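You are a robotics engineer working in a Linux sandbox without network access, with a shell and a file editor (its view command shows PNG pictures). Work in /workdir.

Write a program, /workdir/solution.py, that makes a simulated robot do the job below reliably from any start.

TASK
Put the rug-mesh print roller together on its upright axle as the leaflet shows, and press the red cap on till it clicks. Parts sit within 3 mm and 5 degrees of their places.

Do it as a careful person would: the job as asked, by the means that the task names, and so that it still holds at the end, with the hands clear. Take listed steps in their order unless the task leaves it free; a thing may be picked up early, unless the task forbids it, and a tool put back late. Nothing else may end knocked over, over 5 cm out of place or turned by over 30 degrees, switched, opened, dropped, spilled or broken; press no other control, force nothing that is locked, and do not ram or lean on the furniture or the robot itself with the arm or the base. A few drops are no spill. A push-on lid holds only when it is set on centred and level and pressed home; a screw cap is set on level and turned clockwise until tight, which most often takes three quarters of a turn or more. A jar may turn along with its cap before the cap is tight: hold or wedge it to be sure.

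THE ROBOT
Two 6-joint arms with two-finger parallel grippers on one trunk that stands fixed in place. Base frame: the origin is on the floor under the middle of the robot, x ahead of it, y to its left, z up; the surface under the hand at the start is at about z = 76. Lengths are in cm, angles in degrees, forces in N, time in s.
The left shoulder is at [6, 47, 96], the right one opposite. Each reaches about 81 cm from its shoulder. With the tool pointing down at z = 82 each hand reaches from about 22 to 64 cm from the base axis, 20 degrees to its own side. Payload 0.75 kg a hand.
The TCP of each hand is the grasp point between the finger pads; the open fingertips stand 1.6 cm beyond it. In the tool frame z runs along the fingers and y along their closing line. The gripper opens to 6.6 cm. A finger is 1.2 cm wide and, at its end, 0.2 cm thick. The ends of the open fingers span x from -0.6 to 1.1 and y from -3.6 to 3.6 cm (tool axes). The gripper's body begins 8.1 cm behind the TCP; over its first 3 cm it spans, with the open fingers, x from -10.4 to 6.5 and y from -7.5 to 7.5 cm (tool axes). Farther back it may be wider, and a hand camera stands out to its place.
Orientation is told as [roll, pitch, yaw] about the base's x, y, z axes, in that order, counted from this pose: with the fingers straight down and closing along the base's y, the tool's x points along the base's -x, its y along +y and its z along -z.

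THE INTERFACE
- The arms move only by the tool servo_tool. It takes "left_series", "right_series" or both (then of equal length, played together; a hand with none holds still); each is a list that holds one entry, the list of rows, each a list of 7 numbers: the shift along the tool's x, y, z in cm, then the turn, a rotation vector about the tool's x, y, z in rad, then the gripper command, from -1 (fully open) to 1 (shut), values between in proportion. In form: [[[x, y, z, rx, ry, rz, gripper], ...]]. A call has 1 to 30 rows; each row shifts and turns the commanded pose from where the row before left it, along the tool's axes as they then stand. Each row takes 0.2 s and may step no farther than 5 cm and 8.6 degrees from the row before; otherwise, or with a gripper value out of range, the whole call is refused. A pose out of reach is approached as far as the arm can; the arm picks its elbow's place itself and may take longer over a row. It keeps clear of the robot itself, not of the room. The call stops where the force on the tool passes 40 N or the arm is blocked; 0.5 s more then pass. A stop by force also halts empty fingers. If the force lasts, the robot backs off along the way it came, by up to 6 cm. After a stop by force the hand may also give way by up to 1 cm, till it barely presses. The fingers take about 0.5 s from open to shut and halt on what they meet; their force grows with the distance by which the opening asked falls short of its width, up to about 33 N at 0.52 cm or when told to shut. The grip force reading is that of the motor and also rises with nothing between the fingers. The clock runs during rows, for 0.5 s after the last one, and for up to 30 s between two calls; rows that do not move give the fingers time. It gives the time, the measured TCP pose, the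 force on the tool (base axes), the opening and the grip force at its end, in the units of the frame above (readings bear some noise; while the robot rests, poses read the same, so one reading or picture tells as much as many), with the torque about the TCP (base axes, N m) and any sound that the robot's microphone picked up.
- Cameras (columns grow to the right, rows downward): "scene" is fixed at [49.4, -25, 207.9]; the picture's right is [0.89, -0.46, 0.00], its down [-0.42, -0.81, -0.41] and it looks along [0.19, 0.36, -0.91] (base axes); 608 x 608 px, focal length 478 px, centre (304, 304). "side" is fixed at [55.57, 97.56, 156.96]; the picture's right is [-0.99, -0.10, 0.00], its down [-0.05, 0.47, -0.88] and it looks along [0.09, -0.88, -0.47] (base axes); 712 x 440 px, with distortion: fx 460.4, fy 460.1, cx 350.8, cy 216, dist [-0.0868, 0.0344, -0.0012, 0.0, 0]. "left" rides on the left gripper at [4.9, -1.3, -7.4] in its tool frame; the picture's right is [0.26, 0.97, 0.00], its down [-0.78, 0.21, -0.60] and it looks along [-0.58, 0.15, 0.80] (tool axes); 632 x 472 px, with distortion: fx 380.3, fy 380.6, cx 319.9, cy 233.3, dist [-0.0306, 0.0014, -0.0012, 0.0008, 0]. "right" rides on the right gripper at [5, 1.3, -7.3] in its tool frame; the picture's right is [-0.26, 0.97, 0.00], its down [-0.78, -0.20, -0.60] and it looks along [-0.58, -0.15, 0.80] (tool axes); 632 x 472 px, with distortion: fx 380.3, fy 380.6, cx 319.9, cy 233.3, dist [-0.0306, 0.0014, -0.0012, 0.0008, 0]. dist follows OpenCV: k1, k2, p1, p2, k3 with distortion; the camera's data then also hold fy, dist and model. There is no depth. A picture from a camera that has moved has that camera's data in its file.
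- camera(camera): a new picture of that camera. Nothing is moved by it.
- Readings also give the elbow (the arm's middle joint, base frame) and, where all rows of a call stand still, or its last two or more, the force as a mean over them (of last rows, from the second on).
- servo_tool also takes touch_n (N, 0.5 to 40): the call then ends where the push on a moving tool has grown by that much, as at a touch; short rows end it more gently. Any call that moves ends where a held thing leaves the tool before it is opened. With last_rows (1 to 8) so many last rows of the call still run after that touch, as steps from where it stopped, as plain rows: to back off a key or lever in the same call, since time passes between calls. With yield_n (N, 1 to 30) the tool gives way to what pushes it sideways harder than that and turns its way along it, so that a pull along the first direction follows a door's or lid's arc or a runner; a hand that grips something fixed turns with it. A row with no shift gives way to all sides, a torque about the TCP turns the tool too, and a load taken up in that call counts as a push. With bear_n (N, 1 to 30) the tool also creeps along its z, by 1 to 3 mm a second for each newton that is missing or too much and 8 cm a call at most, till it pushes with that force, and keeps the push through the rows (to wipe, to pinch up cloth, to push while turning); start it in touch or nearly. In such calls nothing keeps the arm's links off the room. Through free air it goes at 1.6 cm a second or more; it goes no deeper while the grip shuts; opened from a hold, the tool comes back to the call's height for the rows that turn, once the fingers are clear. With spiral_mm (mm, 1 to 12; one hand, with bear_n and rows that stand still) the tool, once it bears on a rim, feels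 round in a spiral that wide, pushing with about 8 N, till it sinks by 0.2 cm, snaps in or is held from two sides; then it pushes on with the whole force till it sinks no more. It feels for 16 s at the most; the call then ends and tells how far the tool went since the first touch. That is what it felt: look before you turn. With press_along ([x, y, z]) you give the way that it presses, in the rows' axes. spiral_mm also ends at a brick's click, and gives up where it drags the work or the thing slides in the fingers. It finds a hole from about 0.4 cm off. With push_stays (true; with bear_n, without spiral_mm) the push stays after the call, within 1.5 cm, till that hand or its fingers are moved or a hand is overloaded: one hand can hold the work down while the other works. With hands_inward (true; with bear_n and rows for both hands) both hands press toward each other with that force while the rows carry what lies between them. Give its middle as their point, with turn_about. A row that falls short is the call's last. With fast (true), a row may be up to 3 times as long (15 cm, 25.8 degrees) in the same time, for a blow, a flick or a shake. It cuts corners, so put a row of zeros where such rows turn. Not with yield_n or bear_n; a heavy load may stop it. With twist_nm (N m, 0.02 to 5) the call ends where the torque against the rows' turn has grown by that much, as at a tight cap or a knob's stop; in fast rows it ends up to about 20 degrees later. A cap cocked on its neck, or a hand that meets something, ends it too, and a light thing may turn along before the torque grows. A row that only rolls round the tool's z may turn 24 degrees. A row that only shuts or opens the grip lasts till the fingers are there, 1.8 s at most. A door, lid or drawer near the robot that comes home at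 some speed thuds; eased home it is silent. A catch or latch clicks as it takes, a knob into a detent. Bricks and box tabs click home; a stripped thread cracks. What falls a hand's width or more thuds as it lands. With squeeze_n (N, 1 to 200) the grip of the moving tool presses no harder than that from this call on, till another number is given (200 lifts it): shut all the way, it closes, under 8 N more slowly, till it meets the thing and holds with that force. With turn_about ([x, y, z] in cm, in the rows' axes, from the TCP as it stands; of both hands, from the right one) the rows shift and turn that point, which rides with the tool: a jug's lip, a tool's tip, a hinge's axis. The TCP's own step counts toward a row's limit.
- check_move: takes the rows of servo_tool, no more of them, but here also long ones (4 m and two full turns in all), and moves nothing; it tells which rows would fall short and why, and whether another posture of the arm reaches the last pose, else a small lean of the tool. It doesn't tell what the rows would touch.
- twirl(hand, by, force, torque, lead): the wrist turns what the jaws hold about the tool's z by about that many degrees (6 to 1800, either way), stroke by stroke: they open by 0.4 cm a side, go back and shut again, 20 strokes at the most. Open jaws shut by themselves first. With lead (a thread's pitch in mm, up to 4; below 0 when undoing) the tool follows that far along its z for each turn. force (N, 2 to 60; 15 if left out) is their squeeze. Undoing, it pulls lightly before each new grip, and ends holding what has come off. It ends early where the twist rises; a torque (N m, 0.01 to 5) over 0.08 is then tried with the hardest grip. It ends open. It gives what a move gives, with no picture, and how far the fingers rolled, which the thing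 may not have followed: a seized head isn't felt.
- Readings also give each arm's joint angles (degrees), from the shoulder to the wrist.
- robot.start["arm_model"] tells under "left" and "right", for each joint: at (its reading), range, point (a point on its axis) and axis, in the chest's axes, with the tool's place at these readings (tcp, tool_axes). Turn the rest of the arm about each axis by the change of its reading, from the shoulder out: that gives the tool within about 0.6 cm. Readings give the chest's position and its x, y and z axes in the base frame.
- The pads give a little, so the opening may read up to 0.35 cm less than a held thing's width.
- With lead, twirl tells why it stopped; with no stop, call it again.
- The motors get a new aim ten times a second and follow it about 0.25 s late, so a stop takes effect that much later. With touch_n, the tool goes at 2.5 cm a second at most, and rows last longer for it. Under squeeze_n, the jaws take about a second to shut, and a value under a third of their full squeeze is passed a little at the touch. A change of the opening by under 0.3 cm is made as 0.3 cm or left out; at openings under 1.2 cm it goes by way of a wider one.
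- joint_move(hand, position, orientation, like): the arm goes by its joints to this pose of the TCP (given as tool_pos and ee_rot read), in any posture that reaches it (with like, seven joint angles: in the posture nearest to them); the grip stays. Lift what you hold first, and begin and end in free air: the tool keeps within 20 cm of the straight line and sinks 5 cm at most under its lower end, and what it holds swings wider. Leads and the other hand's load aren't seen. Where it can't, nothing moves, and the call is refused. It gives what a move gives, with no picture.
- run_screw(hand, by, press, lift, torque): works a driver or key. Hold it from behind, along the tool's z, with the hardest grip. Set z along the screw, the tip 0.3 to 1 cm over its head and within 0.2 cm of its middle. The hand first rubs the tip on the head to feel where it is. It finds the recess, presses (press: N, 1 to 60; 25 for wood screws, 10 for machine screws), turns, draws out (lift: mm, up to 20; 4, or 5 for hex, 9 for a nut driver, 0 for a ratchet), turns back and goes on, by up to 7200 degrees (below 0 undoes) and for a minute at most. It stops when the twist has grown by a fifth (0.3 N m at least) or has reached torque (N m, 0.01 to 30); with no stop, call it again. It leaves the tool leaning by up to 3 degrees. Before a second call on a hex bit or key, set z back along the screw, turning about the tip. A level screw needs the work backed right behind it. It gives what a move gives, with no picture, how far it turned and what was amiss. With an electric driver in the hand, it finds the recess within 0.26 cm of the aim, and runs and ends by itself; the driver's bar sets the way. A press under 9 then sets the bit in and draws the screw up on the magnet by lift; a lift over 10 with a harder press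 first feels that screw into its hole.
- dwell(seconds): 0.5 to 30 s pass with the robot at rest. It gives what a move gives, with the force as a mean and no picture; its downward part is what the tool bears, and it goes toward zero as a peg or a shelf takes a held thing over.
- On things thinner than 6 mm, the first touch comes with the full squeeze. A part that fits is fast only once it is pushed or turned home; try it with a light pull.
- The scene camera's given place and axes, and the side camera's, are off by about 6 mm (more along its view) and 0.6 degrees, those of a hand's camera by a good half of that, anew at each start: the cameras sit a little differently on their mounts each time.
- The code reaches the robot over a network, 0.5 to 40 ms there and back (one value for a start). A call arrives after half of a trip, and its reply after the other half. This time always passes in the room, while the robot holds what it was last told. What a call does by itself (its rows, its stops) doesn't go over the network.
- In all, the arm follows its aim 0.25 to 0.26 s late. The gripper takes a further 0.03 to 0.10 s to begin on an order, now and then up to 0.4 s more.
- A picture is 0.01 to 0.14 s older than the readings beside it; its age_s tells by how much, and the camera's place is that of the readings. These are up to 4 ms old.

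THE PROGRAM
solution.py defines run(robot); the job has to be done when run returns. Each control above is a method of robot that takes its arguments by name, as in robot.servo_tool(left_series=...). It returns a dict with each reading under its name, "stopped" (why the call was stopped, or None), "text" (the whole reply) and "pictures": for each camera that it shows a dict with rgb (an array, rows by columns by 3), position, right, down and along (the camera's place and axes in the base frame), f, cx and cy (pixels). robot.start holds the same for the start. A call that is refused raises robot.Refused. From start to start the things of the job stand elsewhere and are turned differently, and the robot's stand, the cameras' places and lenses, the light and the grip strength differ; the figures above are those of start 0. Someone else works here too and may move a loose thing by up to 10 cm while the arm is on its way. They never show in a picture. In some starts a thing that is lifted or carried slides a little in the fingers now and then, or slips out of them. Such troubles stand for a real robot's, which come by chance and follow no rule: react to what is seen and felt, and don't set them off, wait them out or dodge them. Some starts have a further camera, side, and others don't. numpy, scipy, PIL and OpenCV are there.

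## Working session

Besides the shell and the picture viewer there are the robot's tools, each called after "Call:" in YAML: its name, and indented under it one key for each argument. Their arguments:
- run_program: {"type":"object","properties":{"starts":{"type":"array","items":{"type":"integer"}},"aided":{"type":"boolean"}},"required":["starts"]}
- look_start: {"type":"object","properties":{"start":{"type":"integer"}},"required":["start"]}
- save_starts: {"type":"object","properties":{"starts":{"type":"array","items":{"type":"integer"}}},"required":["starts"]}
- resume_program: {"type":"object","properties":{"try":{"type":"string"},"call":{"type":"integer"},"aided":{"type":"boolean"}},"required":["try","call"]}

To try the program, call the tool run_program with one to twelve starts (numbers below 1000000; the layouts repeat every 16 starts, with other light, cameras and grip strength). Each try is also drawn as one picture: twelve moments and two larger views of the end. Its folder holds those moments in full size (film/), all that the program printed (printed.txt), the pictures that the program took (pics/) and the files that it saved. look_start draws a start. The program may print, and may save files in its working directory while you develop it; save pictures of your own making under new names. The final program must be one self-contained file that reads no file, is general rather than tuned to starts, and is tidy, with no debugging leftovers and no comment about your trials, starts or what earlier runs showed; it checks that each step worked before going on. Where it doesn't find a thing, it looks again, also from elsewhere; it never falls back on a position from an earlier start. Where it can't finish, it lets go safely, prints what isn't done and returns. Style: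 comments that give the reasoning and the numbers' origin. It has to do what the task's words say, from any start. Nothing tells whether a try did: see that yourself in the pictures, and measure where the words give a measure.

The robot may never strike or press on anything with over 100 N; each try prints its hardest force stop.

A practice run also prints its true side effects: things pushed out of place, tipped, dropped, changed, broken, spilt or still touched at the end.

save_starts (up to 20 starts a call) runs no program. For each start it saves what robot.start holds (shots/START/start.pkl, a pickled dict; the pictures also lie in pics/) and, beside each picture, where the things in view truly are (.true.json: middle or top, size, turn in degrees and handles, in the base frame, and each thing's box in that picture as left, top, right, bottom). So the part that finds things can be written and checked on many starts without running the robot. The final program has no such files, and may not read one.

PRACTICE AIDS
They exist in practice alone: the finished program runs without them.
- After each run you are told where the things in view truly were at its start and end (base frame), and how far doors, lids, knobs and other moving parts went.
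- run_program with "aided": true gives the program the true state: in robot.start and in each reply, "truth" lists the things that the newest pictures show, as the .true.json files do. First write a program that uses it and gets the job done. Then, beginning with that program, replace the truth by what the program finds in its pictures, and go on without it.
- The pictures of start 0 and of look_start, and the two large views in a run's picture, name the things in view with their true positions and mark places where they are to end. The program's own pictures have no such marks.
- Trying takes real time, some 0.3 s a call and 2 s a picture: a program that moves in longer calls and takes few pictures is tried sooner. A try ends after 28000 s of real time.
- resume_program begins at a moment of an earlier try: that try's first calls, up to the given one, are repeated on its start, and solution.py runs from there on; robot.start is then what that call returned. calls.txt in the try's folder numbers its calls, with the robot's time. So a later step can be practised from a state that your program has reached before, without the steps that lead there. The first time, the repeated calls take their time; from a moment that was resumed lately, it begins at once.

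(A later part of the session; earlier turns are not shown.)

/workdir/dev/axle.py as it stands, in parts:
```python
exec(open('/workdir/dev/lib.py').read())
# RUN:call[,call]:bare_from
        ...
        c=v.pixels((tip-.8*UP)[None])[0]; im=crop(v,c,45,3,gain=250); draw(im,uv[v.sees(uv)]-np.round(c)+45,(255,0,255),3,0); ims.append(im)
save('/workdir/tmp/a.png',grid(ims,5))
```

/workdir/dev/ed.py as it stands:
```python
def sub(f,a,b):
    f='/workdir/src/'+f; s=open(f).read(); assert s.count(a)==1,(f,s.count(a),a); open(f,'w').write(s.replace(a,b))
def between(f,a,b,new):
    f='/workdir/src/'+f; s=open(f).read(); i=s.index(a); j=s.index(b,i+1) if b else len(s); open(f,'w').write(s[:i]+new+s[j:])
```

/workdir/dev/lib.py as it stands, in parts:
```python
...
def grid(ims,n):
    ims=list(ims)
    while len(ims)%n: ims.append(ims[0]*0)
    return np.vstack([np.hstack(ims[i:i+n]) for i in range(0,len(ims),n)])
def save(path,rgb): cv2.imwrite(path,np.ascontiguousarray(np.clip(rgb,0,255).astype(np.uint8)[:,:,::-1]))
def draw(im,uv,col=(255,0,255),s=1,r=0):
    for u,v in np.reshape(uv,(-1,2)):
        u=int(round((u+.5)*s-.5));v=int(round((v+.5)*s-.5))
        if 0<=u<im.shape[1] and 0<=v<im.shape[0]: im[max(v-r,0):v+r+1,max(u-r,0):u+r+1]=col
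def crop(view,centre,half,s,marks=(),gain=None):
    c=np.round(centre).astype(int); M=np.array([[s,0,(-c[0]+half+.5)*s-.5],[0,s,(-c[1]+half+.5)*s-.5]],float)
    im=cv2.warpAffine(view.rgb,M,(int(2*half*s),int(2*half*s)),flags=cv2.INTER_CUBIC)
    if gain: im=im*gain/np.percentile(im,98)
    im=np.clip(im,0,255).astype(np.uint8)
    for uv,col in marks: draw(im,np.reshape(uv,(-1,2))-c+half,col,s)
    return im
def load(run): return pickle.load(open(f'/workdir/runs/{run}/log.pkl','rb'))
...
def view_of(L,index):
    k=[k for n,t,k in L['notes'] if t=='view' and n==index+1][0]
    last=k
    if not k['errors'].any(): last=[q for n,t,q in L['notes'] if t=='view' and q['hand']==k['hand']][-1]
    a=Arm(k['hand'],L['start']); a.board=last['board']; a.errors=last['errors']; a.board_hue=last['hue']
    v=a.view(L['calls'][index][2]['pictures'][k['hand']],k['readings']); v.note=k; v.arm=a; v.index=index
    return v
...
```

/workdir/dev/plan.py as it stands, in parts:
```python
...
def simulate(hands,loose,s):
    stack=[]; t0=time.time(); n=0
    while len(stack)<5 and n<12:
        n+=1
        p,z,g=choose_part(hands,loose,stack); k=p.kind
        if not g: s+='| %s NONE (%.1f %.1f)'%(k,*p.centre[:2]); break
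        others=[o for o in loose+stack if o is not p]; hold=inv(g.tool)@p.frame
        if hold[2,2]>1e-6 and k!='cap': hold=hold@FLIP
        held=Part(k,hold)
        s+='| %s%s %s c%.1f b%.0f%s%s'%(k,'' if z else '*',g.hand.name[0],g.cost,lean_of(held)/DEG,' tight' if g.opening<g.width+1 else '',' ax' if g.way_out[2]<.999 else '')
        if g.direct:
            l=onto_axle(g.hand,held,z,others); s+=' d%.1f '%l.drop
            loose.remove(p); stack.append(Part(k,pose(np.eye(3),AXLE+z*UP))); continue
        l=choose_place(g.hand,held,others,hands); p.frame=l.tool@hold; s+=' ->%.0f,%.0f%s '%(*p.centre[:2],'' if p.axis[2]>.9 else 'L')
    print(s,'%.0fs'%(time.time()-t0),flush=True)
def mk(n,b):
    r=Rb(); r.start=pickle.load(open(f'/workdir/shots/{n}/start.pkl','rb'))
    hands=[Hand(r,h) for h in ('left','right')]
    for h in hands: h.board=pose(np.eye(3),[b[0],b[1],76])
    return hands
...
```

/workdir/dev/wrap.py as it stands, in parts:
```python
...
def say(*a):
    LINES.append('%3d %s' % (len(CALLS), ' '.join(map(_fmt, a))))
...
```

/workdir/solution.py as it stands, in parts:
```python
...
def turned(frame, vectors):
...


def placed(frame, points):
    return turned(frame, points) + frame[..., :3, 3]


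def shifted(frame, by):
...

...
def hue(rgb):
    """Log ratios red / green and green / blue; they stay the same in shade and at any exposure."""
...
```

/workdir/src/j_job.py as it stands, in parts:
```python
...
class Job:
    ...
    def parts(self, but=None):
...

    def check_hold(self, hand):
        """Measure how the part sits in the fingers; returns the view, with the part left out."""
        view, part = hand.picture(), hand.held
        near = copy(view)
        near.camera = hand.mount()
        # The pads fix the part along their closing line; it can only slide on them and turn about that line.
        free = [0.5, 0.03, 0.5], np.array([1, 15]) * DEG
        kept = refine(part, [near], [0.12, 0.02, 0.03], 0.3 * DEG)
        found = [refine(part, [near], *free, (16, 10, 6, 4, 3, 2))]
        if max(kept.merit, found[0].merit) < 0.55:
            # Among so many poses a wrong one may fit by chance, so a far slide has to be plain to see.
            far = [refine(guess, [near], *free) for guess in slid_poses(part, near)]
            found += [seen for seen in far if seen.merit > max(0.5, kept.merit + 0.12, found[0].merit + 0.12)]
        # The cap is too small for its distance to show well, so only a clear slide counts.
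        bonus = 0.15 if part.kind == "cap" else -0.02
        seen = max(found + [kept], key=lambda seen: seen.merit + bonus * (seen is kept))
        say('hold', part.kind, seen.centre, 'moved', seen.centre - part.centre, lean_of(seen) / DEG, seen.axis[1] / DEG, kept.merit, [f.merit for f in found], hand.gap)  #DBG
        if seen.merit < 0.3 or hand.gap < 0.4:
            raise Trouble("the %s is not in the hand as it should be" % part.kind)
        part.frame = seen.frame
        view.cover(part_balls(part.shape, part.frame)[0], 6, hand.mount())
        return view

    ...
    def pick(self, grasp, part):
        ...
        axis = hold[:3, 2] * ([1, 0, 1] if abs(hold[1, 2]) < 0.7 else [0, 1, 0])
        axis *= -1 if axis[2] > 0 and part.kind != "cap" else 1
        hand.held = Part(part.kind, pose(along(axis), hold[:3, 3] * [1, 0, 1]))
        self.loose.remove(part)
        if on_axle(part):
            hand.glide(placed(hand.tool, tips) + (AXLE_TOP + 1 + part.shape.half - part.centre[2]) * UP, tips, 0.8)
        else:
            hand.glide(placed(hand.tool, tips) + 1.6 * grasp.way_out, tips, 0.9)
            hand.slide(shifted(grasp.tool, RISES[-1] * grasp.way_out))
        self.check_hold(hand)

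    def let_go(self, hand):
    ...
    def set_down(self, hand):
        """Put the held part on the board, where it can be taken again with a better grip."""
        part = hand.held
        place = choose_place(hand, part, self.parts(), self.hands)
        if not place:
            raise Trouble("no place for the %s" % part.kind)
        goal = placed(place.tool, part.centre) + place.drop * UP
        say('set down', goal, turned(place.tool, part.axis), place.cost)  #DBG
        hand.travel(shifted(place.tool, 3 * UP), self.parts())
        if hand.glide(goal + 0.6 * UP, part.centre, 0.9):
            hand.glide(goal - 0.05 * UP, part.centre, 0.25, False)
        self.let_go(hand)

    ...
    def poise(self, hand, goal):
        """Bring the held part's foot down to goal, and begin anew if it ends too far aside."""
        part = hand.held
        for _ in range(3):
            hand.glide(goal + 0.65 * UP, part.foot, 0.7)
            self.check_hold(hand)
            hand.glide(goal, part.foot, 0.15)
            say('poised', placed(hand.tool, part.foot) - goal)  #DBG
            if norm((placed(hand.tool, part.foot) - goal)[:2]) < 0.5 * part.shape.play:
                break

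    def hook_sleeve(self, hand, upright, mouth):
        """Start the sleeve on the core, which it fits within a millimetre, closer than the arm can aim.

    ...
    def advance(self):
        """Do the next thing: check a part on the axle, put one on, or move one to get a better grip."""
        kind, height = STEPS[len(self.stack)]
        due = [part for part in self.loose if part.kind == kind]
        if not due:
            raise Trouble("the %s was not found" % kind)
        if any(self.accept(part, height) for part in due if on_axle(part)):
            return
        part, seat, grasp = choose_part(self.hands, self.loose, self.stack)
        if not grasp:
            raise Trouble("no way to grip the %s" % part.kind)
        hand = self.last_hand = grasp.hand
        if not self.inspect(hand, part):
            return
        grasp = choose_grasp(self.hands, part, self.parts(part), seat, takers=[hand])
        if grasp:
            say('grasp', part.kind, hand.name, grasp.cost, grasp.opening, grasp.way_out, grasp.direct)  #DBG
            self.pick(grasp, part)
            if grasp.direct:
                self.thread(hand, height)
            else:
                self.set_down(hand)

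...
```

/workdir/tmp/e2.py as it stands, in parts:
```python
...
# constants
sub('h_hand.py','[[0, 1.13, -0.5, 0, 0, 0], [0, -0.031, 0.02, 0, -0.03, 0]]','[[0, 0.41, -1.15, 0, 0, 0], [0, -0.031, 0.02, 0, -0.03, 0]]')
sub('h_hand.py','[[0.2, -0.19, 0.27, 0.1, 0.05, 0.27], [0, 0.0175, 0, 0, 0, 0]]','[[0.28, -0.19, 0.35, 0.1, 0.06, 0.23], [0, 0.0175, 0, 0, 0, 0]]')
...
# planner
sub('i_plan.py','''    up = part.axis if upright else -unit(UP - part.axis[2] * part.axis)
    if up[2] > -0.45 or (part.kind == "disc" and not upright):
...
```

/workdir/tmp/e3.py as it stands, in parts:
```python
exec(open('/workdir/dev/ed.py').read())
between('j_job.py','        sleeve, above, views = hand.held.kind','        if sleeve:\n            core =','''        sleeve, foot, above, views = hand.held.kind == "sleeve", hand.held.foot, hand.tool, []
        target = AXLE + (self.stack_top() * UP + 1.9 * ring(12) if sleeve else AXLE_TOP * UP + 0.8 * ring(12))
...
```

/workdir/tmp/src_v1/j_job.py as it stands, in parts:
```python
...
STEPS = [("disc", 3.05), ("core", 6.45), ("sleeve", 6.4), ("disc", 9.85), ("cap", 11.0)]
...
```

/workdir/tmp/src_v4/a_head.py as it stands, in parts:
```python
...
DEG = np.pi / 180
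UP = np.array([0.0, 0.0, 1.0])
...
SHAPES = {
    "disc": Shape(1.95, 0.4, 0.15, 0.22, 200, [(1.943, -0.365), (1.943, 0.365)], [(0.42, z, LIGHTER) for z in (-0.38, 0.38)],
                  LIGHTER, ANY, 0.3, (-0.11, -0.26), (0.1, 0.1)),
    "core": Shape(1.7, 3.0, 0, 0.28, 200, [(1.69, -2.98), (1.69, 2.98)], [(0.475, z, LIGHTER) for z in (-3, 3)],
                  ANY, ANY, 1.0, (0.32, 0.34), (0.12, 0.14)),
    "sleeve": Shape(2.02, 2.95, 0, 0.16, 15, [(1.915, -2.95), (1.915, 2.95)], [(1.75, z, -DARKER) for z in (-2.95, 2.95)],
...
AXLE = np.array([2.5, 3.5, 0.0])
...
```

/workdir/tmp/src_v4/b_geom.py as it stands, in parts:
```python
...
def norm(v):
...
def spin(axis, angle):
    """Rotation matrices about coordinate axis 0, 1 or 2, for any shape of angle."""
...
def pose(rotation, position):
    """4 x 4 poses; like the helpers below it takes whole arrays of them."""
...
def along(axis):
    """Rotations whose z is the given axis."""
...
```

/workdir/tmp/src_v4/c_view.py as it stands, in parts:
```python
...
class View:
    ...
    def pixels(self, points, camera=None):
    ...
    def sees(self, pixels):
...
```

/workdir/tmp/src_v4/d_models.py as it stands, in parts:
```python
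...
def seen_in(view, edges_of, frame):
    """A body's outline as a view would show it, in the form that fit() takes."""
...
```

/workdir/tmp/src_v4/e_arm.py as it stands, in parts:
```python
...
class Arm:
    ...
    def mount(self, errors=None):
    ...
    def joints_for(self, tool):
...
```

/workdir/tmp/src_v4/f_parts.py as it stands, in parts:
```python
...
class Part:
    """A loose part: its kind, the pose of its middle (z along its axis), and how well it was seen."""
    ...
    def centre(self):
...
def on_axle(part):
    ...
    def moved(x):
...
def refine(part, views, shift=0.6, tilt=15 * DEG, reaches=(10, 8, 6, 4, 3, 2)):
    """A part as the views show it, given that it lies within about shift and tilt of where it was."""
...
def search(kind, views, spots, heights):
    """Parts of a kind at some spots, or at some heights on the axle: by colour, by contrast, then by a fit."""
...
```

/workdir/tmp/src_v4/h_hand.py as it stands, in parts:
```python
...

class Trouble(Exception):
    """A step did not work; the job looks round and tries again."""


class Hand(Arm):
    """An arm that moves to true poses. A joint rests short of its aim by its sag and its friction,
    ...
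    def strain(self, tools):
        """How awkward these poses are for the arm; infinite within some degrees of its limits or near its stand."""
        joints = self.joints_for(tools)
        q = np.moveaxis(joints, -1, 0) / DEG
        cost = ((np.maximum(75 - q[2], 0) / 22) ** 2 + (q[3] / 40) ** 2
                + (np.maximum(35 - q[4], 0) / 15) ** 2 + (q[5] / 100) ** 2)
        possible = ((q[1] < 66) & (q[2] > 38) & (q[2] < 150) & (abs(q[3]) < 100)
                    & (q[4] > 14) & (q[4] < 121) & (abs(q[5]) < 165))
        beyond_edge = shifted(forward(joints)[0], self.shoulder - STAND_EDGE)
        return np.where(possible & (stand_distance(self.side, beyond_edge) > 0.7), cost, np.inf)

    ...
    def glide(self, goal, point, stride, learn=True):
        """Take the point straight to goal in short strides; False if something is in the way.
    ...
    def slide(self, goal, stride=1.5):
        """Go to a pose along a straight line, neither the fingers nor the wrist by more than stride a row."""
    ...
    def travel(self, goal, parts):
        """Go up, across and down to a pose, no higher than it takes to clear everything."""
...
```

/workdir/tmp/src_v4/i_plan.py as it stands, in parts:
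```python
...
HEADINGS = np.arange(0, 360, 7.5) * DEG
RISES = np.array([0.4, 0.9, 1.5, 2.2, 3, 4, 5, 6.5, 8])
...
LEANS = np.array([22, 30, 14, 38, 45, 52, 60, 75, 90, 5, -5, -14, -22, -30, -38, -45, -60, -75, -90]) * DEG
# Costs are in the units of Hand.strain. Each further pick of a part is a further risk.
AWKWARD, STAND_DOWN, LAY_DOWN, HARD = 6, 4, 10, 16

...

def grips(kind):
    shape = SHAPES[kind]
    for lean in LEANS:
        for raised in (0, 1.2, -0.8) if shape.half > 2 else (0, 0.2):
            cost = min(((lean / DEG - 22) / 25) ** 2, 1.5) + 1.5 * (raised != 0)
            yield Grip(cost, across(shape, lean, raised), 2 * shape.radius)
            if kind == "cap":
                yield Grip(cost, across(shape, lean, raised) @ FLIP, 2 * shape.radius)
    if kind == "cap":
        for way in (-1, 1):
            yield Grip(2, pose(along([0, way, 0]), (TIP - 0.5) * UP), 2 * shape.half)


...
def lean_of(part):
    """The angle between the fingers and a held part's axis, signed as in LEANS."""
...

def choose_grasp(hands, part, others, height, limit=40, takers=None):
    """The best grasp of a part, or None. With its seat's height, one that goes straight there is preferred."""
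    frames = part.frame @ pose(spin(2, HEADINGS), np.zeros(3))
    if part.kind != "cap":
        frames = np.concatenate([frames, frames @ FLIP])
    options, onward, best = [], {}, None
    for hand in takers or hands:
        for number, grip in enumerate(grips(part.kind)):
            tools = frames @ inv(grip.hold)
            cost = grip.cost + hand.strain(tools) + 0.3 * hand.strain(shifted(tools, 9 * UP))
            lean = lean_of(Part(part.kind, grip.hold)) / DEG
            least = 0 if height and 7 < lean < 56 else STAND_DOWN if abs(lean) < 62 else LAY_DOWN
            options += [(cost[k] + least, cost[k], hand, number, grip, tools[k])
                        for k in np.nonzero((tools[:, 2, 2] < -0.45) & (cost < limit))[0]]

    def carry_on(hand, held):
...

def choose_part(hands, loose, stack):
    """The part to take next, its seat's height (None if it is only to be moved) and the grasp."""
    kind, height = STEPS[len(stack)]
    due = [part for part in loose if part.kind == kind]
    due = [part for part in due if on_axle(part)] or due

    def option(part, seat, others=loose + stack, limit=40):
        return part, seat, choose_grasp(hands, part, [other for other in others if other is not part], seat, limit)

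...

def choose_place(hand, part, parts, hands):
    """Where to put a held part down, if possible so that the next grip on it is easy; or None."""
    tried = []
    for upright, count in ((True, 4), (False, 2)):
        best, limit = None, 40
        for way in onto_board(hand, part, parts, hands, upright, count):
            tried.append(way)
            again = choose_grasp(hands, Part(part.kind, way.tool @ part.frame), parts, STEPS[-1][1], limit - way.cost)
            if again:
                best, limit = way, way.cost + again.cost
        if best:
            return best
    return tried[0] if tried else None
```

```bash
cd /workdir && cat > tmp/e4.py <<'EOF'
exec(open('/workdir/dev/ed.py').read())
sub('h_hand.py','(q[1] < 66) & (q[2] > 38)','(q[1] < 68) & (q[2] > 35)')
sub('i_plan.py','''def grips(kind):
    shape = SHAPES[kind]
    for lean in LEANS:
''','''def grips(kind, leans):
    shape = SHAPES[kind]
    for lean in leans:
''')
sub('i_plan.py','''def choose_grasp(hands, part, others, height, limit=40, takers=None):
    """The best grasp of a part, or None. With its seat's height, one that goes straight there is preferred."""
    frames = part.frame @ pose(spin(2, HEADINGS), np.zeros(3))
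''','''def search_grasps(hands, part, others, height, limit, takers=None, headings=HEADINGS, leans=LEANS):
    """The best grasp that costs less than limit, or None. Given a seat's height, it prefers to go straight there."""
    frames = part.frame @ pose(spin(2, headings), np.zeros(3))
''')
sub('i_plan.py','enumerate(grips(part.kind))','enumerate(grips(part.kind, leans))')
between('i_plan.py','def choose_part(','def choose_place(','''def choose_grasp(*task):
    """The same, in finer steps if need be: behind the fixture only a few degrees may be free."""
    return (search_grasps(*task)
            or search_grasps(*task, headings=np.arange(0, 360, 2.5) * DEG, leans=np.arange(-66, 67, 4) * DEG))


def choose_part(hands, loose, stack):
    """The part to take next, its seat's height (None if it is only to be moved) and the grasp."""
    kind, height = STEPS[len(stack)]
    due = [part for part in loose if part.kind == kind]
    due = [part for part in due if on_axle(part)] or due

    def cost_later(part):
        step = max(k for k, step in enumerate(STEPS) if step[0] == part.kind)
        below = [Part(kind, pose(np.eye(3), AXLE + z * UP)) for kind, z in STEPS[:step]]
        grasp = search_grasps(hands, part, below, STEPS[step][1], HARD)
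        return grasp.cost if grasp else HARD

    def without(*some):
        return [part for part in loose + stack if part not in some]

    def choices():
        if not stack:
            # The growing stack may shut a part in. Of the discs that one goes on first; others are moved.
            later = {part: cost_later(part) for part in loose}
            due.sort(key=lambda part: -later[part])
            for part in due[:1] + without(due[0]):
                if later[part] >= HARD:
                    yield part, height if part is due[0] else None, WORST
        for part in due:
            yield part, height, HARD
            # Another part may stand in the way.
            for other in loose:
                if (0 < norm(other.centre - part.centre) < 18
                        and search_grasps(hands, part, without(part, other), height, HARD)):
                    yield other, None, HARD
        for part in due:
            yield part, height, WORST

    for part, seat, limit in choices():
        grasp = choose_grasp(hands, part, without(part), seat, limit)
        if grasp:
            return part, seat, grasp
    raise Trouble("no way to grip the %s" % kind)


''')
sub('i_plan.py','''        best, limit = None, 40
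''','''        best, limit = None, WORST
''')
sub('i_plan.py','again = choose_grasp(hands,','again = search_grasps(hands,')
sub('i_plan.py','AWKWARD, STAND_DOWN, LAY_DOWN, HARD = 6, 4, 10, 16','AWKWARD, STAND_DOWN, LAY_DOWN, HARD, WORST = 6, 4, 10, 16, 40')
sub('j_job.py','''        if not grasp:
            raise Trouble("no way to grip the %s" % part.kind)
''','')
sub('j_job.py','grasp = choose_grasp(self.hands, part, self.parts(part), seat, takers=[hand])','grasp = choose_grasp(self.hands, part, self.parts(part), seat, WORST, [hand])')
EOF
python tmp/e4.py && sed -i 's/        p,z,g=choose_part(hands,loose,stack); k=p.kind/        try: p,z,g=choose_part(hands,loose,stack); k=p.kind\n        except Trouble as t: s+="| NONE %s %s"%(t,[(p.kind,p.centre.round(1).tolist()) for p in loose]); break/' dev/plan.py && cat > tmp/t9.py <<'EOF'
__name__='x'
exec(open('/workdir/dev/plan.py').read())
# layout 0's hard disc under the calibrations of real runs, with jitter
rng=np.random.default_rng(0)
P=lambda k,c,ax=UP: Part(k,pose(along(ax),c))
for run in ('013_start96','010_start0','013_start97','013_start101','013_start105','013_start107'):
    L=load(run); hands=mk(0,[41.5,5])
    for h in hands:
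        k=[k for n,t,k in L['notes'] if t=='view' and k['hand']==h.name and 29<n<130 and k['errors'].any()] or [k for n,t,k in L['notes'] if t=='view' and k['hand']==h.name and k['errors'].any()]
        h.errors=k[-1]['errors']; h.board=k[-1]['board']
    for rep in range(3):
        part=P('disc',np.array([7.9,-3.4,1.3])+rng.normal(0,.06,3),UP+rng.normal(0,.02,3))
        loose=[part,P('core',[-2.6,-2.5,3.9]),P('disc',[8.2,14.9,1.3]),P('sleeve',[-5.8,9.5,3.9]),P('cap',[4.6,-23,1.6])]
        t=time.time(); p,z,g=choose_part(hands,loose,[]); hold=inv(g.tool)@p.frame
        say(run,p.centre,g.hand.name,g.cost,lean_of(Part('disc',hold))/DEG,g.direct,g.opening,g.hand.joints_for(g.tool)/DEG,time.time()-t)
    del L
EOF
python tmp/t9.py
```

```text
013_start96 [7.91 -3.41 1.34] left 11.96 52.00 True 4.60 [-31.15 63.94 51.04 -59.55 63.80 104.16] 3.61
013_start96 [7.98 -3.34 1.26] left 12.12 45.00 True 5.30 [-32.67 67.42 39.36 -48.23 70.95 98.97] 3.47
013_start96 [7.76 -3.41 1.23] left 12.29 45.00 True 5.30 [-32.83 65.19 44.60 -49.60 67.15 98.96] 2.63
010_start0 [7.92 -3.34 1.29] left 11.77 52.00 True 5.30 [-30.86 64.44 50.43 -59.86 64.65 103.23] 2.60
010_start0 [7.95 -3.39 1.26] left 12.01 45.00 True 5.30 [-32.52 67.37 39.76 -48.79 70.87 99.38] 2.68
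010_start0 [7.84 -3.41 1.29] left 11.19 45.00 True 5.30 [-32.28 66.18 43.24 -50.97 68.60 99.09] 2.62
013_start97 [7.86 -3.41 1.35] left 11.58 52.00 True 4.60 [-31.06 64.45 49.52 -58.77 65.68 99.14] 2.44
013_start97 [7.98 -3.35 1.32] left 11.86 45.00 True 5.30 [-31.85 67.77 39.59 -50.97 72.05 98.26] 2.55
013_start97 [8.01 -3.32 1.32] left 11.12 45.00 True 5.30 [-32.44 64.80 45.13 -50.13 67.32 97.42] 2.55
013_start101 [7.82 -3.38 1.33] left 11.68 45.00 True 5.30 [-33.15 66.93 41.09 -47.15 69.97 97.22] 2.56
013_start101 [7.87 -3.47 1.40] left 11.67 52.00 True 4.60 [-31.53 64.22 51.05 -58.79 64.20 107.22] 2.52
013_start101 [8.00 -3.32 1.34] left 11.36 45.00 True 5.30 [-33.09 65.57 43.87 -47.74 67.76 102.24] 2.59
013_start105 [7.96 -3.44 1.41] left 12.69 52.00 True 4.60 [-30.54 65.77 46.75 -58.59 68.11 102.03] 2.50
013_start105 [7.90 -3.28 1.31] left 12.49 45.00 True 5.30 [-31.77 67.78 39.24 -49.56 72.53 95.53] 2.61
013_start105 [7.82 -3.36 1.33] left 13.31 52.00 True 4.60 [-30.42 64.93 49.12 -60.14 66.79 99.76] 2.57
013_start107 [7.88 -3.31 1.27] left 12.18 52.00 True 4.60 [-32.23 64.46 50.43 -56.51 64.77 102.27] 2.58
013_start107 [7.91 -3.44 1.22] left 13.04 52.00 True 4.60 [-32.31 65.00 49.43 -56.28 65.23 103.00] 2.54
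013_start107 [7.89 -3.46 1.35] left 11.35 45.00 True 5.30 [-34.13 66.94 40.93 -44.91 69.50 94.55] 2.48
```

```bash
cd /workdir && for d in runs/013_* runs/012_*; do python - $d <<'EOF'
import sys,re
d=sys.argv[1]; out=[]
for l in open(d+'/notes.txt'):
    m=re.search(r'hold (\w+) .* moved \[(.*?)\] (\S+) (\S+) (\S+) \((.*?)\)',l)
    if m:
        mv=[float(x) for x in m.group(2).split()]; best=max([float(m.group(5))]+[float(x) for x in m.group(6).split()])
        if max(map(abs,mv))>.2 or best<.55: out.append('%s %s mv%s best%.2f'%(l.split()[0],m.group(1),mv,best))
    m=re.search(r'mouth \[.*\] (\S+)',l)
    if m and float(m.group(1))<.6: out.append(l.strip())
    m=re.search(r'sight .*\] (\S+)',l)
    if m and float(m.group(1))<.8: out.append(l.strip())
    m=re.search(r'pregrasp \[(.*)\] (\S+)',l)
    if m and (float(m.group(2))<.55 or max(abs(float(x)) for x in m.group(1).split())>.15): out.append(l.strip())
    m=re.search(r'inspect .*\((.*)\)',l)
    if m and max(float(x) for x in m.group(1).split())<.65: out.append(l.strip())
    m=re.search(r'at grip \[(.*?)\]',l)
    if m and max(abs(float(x)) for x in m.group(1).split())>.2: out.append(l.strip())
n=sum('hover' in l for l in open(d+'/notes.txt'))
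print(d[5:],'hovers',n); [print('   ',o[:130]) for o in out]
EOF
done
```

```text
013_start100 hovers 6
    78 disc mv[-0.0, -0.0, -0.07] best0.53
    239 sight [-2.00 5.00 0.00 0.00] 0.75
013_start101 hovers 5
013_start102 hovers 5
    150 core mv[0.22, -0.01, 1.83] best0.75
    332 disc mv[0.06, -0.01, -0.04] best0.54
013_start104 hovers 6
    199 core mv[0.15, -0.0, 0.38] best0.76
    261 sight [-2.00 5.00 0.00 10.00] 0.75
    263 sleeve mv[0.1, 0.0, 0.44] best0.64
    271 sleeve mv[0.12, 0.0, 0.27] best0.72
    278 sleeve mv[0.24, -0.0, 0.26] best0.71
    400 cap mv[0.07, -0.01, 0.23] best0.70
013_start105 hovers 5
013_start106 hovers 5
    234 sight [-2.00 5.00 0.00 20.00] 0.67
    333 disc mv[0.11, -0.01, -0.21] best0.55
013_start107 hovers 5
    78 disc mv[-0.25, 0.0, -0.08] best0.66
    330 disc mv[0.01, 0.0, 0.03] best0.53
    366 cap mv[0.03, -0.0, 0.0] best0.42
    381 cap mv[0.01, 0.0, 0.02] best0.54
013_start111 hovers 5
    410 cap mv[0.16, -0.01, -0.24] best0.60
013_start96 hovers 3
    232 sleeve mv[0.11, -0.0, 0.41] best0.76
013_start97 hovers 5
    406 cap mv[0.01, -0.0, 0.01] best0.51
012_start12 hovers 5
    109 disc mv[0.11, -0.0, -0.15] best0.53
012_start13 hovers 5
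    160 mouth [2.26 3.43 11.27] 0.52
    336 disc mv[-0.01, 0.0, 0.01] best0.51
012_start14 hovers 5
    77 disc mv[0.12, -0.0, -0.08] best0.51
012_start2 hovers 5
    235 sleeve mv[0.15, 0.01, 0.44] best0.71
    238 sleeve mv[0.2, -0.0, 0.49] best0.68
    263 sleeve mv[0.21, 0.0, 0.19] best0.75
012_start3 hovers 5
    311 mouth [2.68 3.52 11.28] 0.57
    400 cap mv[0.15, 0.02, -0.21] best0.63
012_start7 hovers 6
    273 mouth [2.44 3.53 9.45] 0.00
    351 pregrasp [-0.07 -0.07 -0.07] 0.03
    432 sleeve mv[0.27, 0.02, 0.5] best0.65
```

```bash
cd /workdir && cat > dev/held.py <<'EOF'
exec(open('/workdir/dev/lib.py').read())
# RUN:call ... draws the hold as it was estimated after that picture
ims=[]; Ls={}
for a in sys.argv[1:]:
    run,n=a.split(':'); L=Ls.get(run) or load(run); Ls={run:L}; n=int(n); v=view_of(L,n-1); v.camera=v.arm.mount()
    nxt=[k for m,t,k in L['notes'] if t=='view' and m>n][0]; kind,fr=v.note['held']
    if nxt['held']: p=Part(*nxt['held'])
    else: p=refine(Part(kind,fr),[v],[.5,.03,.5],np.array([1,15])*DEG,(16,10,6,4,3,2))
    _,e,cam,_=seen_in(v,partial(mesh_outline if kind=='sleeve' else outline,p.shape),p.frame)
    half={'cap':60,'disc':110}.get(kind,150); c=v.pixels(p.centre[None])[0]; s=220/half
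    im=crop(v,c,half,s,gain=250); uv=v.pixels(e.points[e.weight>0],cam); draw(im,uv[v.sees(uv)]-np.round(c)+half,(0,255,0),s,1)
    im=cv2.resize(im,(440,440)); cv2.putText(im,a,(5,20),0,.6,(255,255,0),2); ims.append(im)
save('/workdir/tmp/a.png',grid(ims,3))
EOF
python dev/held.py 013_start107:366 013_start107:330 013_start100:78 013_start102:150 013_start111:410 012_start14:77; grep -A12 "gap 1\.[0-9]" runs/013_start107/notes.txt | cut -c1-150; grep -B3 -A8 "^410 hold" runs/013_start111/notes.txt | cut -c1-150
```

```text
361 gap 1.58 32.90
366 hold cap [0.06 -0.00 1.47] moved [0.03 -0.00 0.00] 38.82 -0.01 0.40 (0.42) 1.58
369 hold cap [0.06 -0.01 1.46] moved [0.00 -0.00 -0.00] 38.80 -0.02 0.69 (0.70) 1.58
369 hover 0.50 0.00 [0.26 -0.28] [0.00 0.00 0.00]
370 sight [0.00 -1.50 0.00 0.00] 1.00
372 hold cap [0.06 -0.01 1.46] moved [0.00 -0.00 -0.00] 38.79 -0.03 0.69 (0.72) 1.58
373 sight [0.00 1.50 0.00 0.00] 1.00
375 hold cap [0.06 -0.01 1.46] moved [-0.00 -0.00 -0.00] 38.79 -0.04 0.73 (0.73) 1.58
375 mouth [2.61 3.41 11.27] 0.73
381 hold cap [0.07 -0.01 1.47] moved [0.01 0.00 0.02] 38.80 -0.04 0.50 (0.54) 1.58
386 poised [0.00 0.01 0.08]
394 hold cap [0.07 -0.01 1.46] moved [0.00 -0.00 -0.02] 38.78 -0.04 0.62 (0.69) 1.58
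394 sunk [0.01 -0.06 0.77] (3.90 3.90 2.70)
391 mouth [2.57 3.53 11.26] 0.66
397 hold cap [-0.12 0.01 1.32] moved [-0.01 -0.00 0.01] 13.79 -0.03 0.63 (0.70) 1.58
402 poised [-0.06 -0.02 0.01]
410 hold cap [0.04 -0.00 1.08] moved [0.16 -0.01 -0.24] 14.43 0.02 0.42 (0.60) 1.58
410 sunk [0.15 -0.04 0.59] (4.70 -5.80 2.20)
412 press 5 [0.01 -0.00 -0.01] (-0.80 0.50 4.40) None
413 press 10 [-0.05 0.07 -0.04] (-2.60 2.80 7.60) None
414 press 15 [-0.05 0.06 -0.11] (-2.20 2.70 11.80) snap
424 inspect left cap [2.45 3.47 11.09] [-0.00 -0.00 1.00] (0.71 0.75 0.75)
424 seated? cap [-0.05 -0.03 0.04] [-0.02 -0.02]
427 calls 427 pics 74 real 838.86 cpu 51.51
```

View /workdir/tmp/a.png

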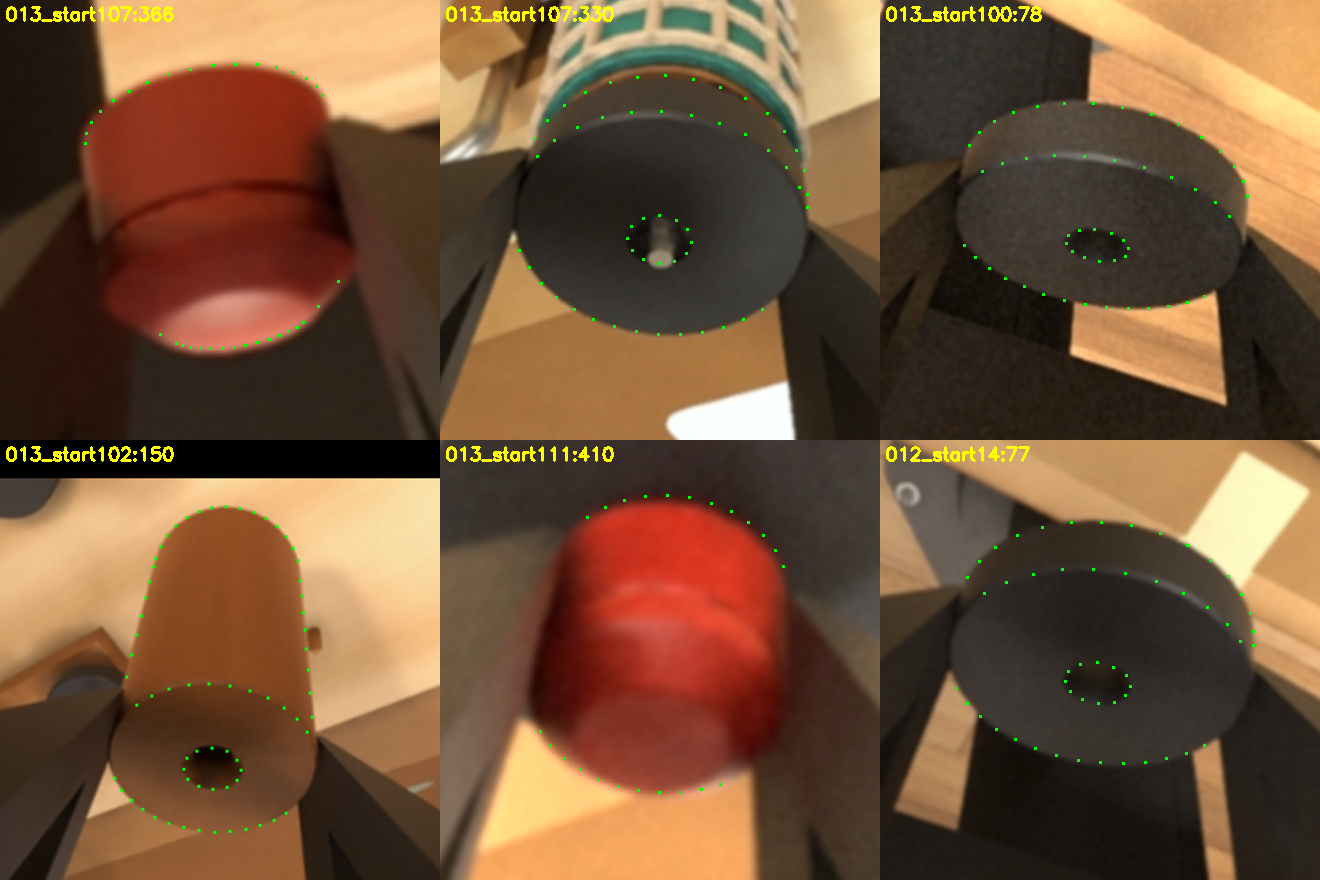

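```bash
cd /workdir && cat > src/a_head.py <<'EOF'
"""Put the mesh print roller together on its upright axle: disc, core, sleeve, disc, red cap.

The parts fit within 1 to 3 mm, while the arms' readings are off by a centimetre or more. So:
1. The scene camera finds the board that carries the roller's frame.
2. Each arm looks at the board from several sides and fits its own errors to those pictures.
3. The parts are found by their colour and their outline, however they stand or lie.
4. Each part gets a grip that clears the room, if need be after being stood up or moved first.
5. Over the axle the hand's camera measures both the held part and the axle's tip; the part is
   lowered, let go and checked in new pictures. The cap is pressed till its click is heard.
After any trouble the hands are freed and everything is found anew.

Lengths are in cm, angles in radians. Poses are 4 x 4 matrices, unless told otherwise in the
board's frame: origin on the table under the board's middle, y along the board, z up.
"""
from collections import namedtuple
from copy import copy
from functools import lru_cache, partial, reduce

import cv2
import numpy as np
from numpy.linalg import inv
from scipy.spatial.transform import Rotation

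DEG = np.pi / 180
UP = np.array([0.0, 0.0, 1.0])
FLIP = np.diag([-1.0, 1, -1, 1])

# ---------------------------------------------------------------- the robot

# Link lengths, read off robot.start["arm_model"]. REACH keeps the wrist just short of a straight elbow.
UPPER_ARM = np.array([5.956, 0.0, 30.0])
FOREARM, HAND, REACH = 30.0, 19.974, 60.2
# From the gripper's data: the fingertips lie TIP beyond the TCP and open to OPEN. The pads' middle lies
# a little to one side of the TCP. Here the tool frame has its origin there.
TIP, OPEN = 1.6, 6.6
PADS = np.array([0.35, 0, 0])
# Lowest and highest corner, in the left tool's frame, of the gripper's rail, its camera, the housing
# opposite and the wrist, by its data and its outline in pictures; then the size of the balls that model each.
GRIPPER_BLOCKS = [((-2.6, -7.5, -10.8), (2.0, 7.5, -8.1), 0.7), ((2.5, -2.2, -9.0), (6.2, -0.4, -6.8), 0.8),
                  ((-11.0, -2.6, -14.0), (-5.6, 2.6, -9.3), 0.8), ((-3.8, -3.5, -22.0), (3.2, 3.5, -13.0), 1.5)]
# The upper front edge of the robot's own stand in the base frame, as check_move tells it.
STAND_EDGE = np.array([18.3, 0, 83.9])

# ---------------------------------------------------------------- the things, as measured in calibrated pictures

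TABLE_HEIGHT = 76.0
# Half the board's width and length, and its thickness; its hue (see hue()) in plain light.
BOARD = np.array([9.0, 24.0, 0.9])
BOARD_HUE = np.array([0.16, 0.28])
# The fixture is part of the board. It holds the frame's axle upright over this point.
AXLE = np.array([2.5, 3.5, 0.0])
AXLE_RADIUS, AXLE_TOP, CHAMFER, COLLAR_RADIUS, COLLAR_TOP = 0.3, 11.26, 0.42, 0.71, 2.65
HANDLE_RADIUS, HANDLE_ENDS = 1.1, np.array([[2.5, -5.5, 6.6], [2.5, -13.0, 6.6]])
# Lowest and highest corner of its plate and its posts, the frame's wire and ferrule, and the handle's cradle.
BLOCKS = np.array([[[0.45, -1.75, 0], [4.55, 4.75, 2.0]], [[1.1, -1.6, 0], [3.9, 0.05, 4.7]],
                   [[2.2, -3.3, 4.7], [2.8, -0.3, 6.9]], [[2.0, -5.0, 6.1], [3.0, -3.2, 7.1]],
                   [[0.4, -10.55, 0], [4.55, -8.0, 7.1]]])
# x, y, radius and top of the board's boss and its three pegs.
POSTS = [(-4, 15, 1.45, 1.6), (4.5, 11.5, 0.27, 1.9), (4.5, 18.5, 0.27, 1.9), (-4.5, -19, 0.27, 1.9)]
# Outside this area other craft things may stand; the hands keep above them.
WORK_AREA, CLUTTER_HEIGHT = np.array([[-60.0, -35.0], [24.0, 35.0]]), 9.0

# How red, green and blue change on the way out of a body; all zeros stands for a change of any kind.
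DARKER, LIGHTER, ANY = np.array([0, -0.7, -0.7]), np.array([0.8, 0.5, 0]), np.zeros(3)
LESS_TEAL, LESS_RED = np.array([1.2, -0.7, 0]), np.array([-0.3, 1, 0.3])

Shape = namedtuple("Shape", [
    "radius", "half",            # of the cylinder round the part, half being half its length
    "rims", "holes",             # radius and height of its rims and holes, a hole with its tint
    "tint",                      # of its silhouette
    "crease", "crease_weight",   # tint and worth of a rim that lies within the silhouette
    "hue", "hue_spread",         # its hue less the board's, and how far light and shade take that
    "spare",                     # how far the fingertips stay above its foot, if it is a flat part
    "play",                      # how far aside it may be and still slip on
    "squeeze"])                  # N; the thin sleeve is held lightly, the others so that they don't swing
SHAPES = {
    "disc": Shape(1.95, 0.4, [(1.943, -0.365), (1.943, 0.365)], [(0.42, -0.38, LIGHTER), (0.42, 0.38, LIGHTER)],
                  LIGHTER, ANY, 0.3, (-0.11, -0.26), (0.1, 0.1), 0.15, 0.22, 200),
    "core": Shape(1.7, 3.0, [(1.69, -2.98), (1.69, 2.98)], [(0.475, -3, LIGHTER), (0.475, 3, LIGHTER)],
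                  ANY, ANY, 1.0, (0.32, 0.34), (0.12, 0.14), 0, 0.28, 200),
    "sleeve": Shape(2.02, 2.95, [(1.915, -2.95), (1.915, 2.95)], [(1.75, -2.95, -DARKER), (1.75, 2.95, -DARKER)],
                    LESS_TEAL, LESS_TEAL, 1.0, (-0.32, -0.12), (0.25, 0.13), 0, 0.16, 15),
    "cap": Shape(0.85, 0.7, [(0.832, -0.7), (0.845, 0.39), (0.48, 0.725)], [(0.33, -0.7, LIGHTER)],
                 LESS_RED, ANY, 0.0, (0.75, -0.1), (0.25, 0.2), 0.3, 0.16, 200),
}
# The leaflet's order, each part with the height of its middle when it rests on the collar or the part below.
STEPS = [("disc", 3.05), ("core", 6.45), ("sleeve", 6.4), ("disc", 9.85), ("cap", 11.05)]
# A held part's foot comes in this far over the axle's tip, which leaves it room to be tilted.
HOVER = 2.6


class Trouble(Exception):
    """A step did not work; the job looks round and tries again."""
EOF
cat > tmp/e5.py <<'EOF'
exec(open('/workdir/dev/ed.py').read())
sub('h_hand.py','''class Trouble(Exception):
    """A step did not work; the job looks round and tries again."""


''','')
sub('j_job.py','''    def check_hold(self, hand):
        """Measure how the part sits in the fingers; returns the view, with the part left out."""
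''','''    def check_hold(self, hand, insist=True):
        """Measure how the part sits in the fingers; returns the view, with the part left out.

        Away from the board a dark part may not show against the robot's stand, hence insist.
        """
''')
sub('j_job.py','''        if seen.merit < 0.3 or hand.gap < 0.4:
            raise Trouble("the %s is not in the hand as it should be" % part.kind)
        part.frame = seen.frame
''','''        if hand.gap < 0.4 or (insist and seen.merit < 0.3):
            raise Trouble("the %s is not in the hand as it should be" % part.kind)
        if seen.merit >= 0.3:
            part.frame = seen.frame
''')
sub('j_job.py','''            hand.slide(shifted(grasp.tool, RISES[-1] * grasp.way_out))
        self.check_hold(hand)
''','''            hand.slide(shifted(grasp.tool, RISES[-1] * grasp.way_out))
        self.check_hold(hand, insist=False)
''')
between('j_job.py','''        place = choose_place(hand, part, self.parts(), self.hands)''','''        if hand.glide(goal + 0.6 * UP, part.centre, 0.9):''','''        for _ in range(3):
            place, before = choose_place(hand, part, self.parts(), self.hands), part.frame
            goal = placed(place.tool, part.centre) + place.drop * UP
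            say('set down', goal, turned(place.tool, part.axis), place.cost)  #DBG
            hand.travel(shifted(place.tool, 3.5 * UP), self.parts())
            self.check_hold(hand, insist=False)
            # A part that has slid on the way would come down aslant.
            if norm(part.axis - before[:3, 2]) < 3 * DEG and norm(part.centre - before[:3, 3]) < 0.3:
                break
''')
sub('i_plan.py','''    return tried[0] if tried else None
''','''    if not tried:
        raise Trouble("no place to put the %s" % part.kind)
    return tried[0]
''')
sub('i_plan.py','if possible so that the next grip on it is easy; or None."""','if possible so that the next grip on it is easy."""')
sub('j_job.py','''        part = hand.held
        hand.clicked = False
''','''        part = hand.held
        for either in self.hands:
            either.clicked = False
''')
EOF
python tmp/e5.py && python dev/build.py final && awk 'length>120{print FILENAME":"FNR": "length}' solution.py; python -m pyflakes solution.py 2>&1 | head; python dev/build.py
```

```text
1745 lines
solution.py:662: 121
python3.13: No module named pyflakes
1805 lines
```

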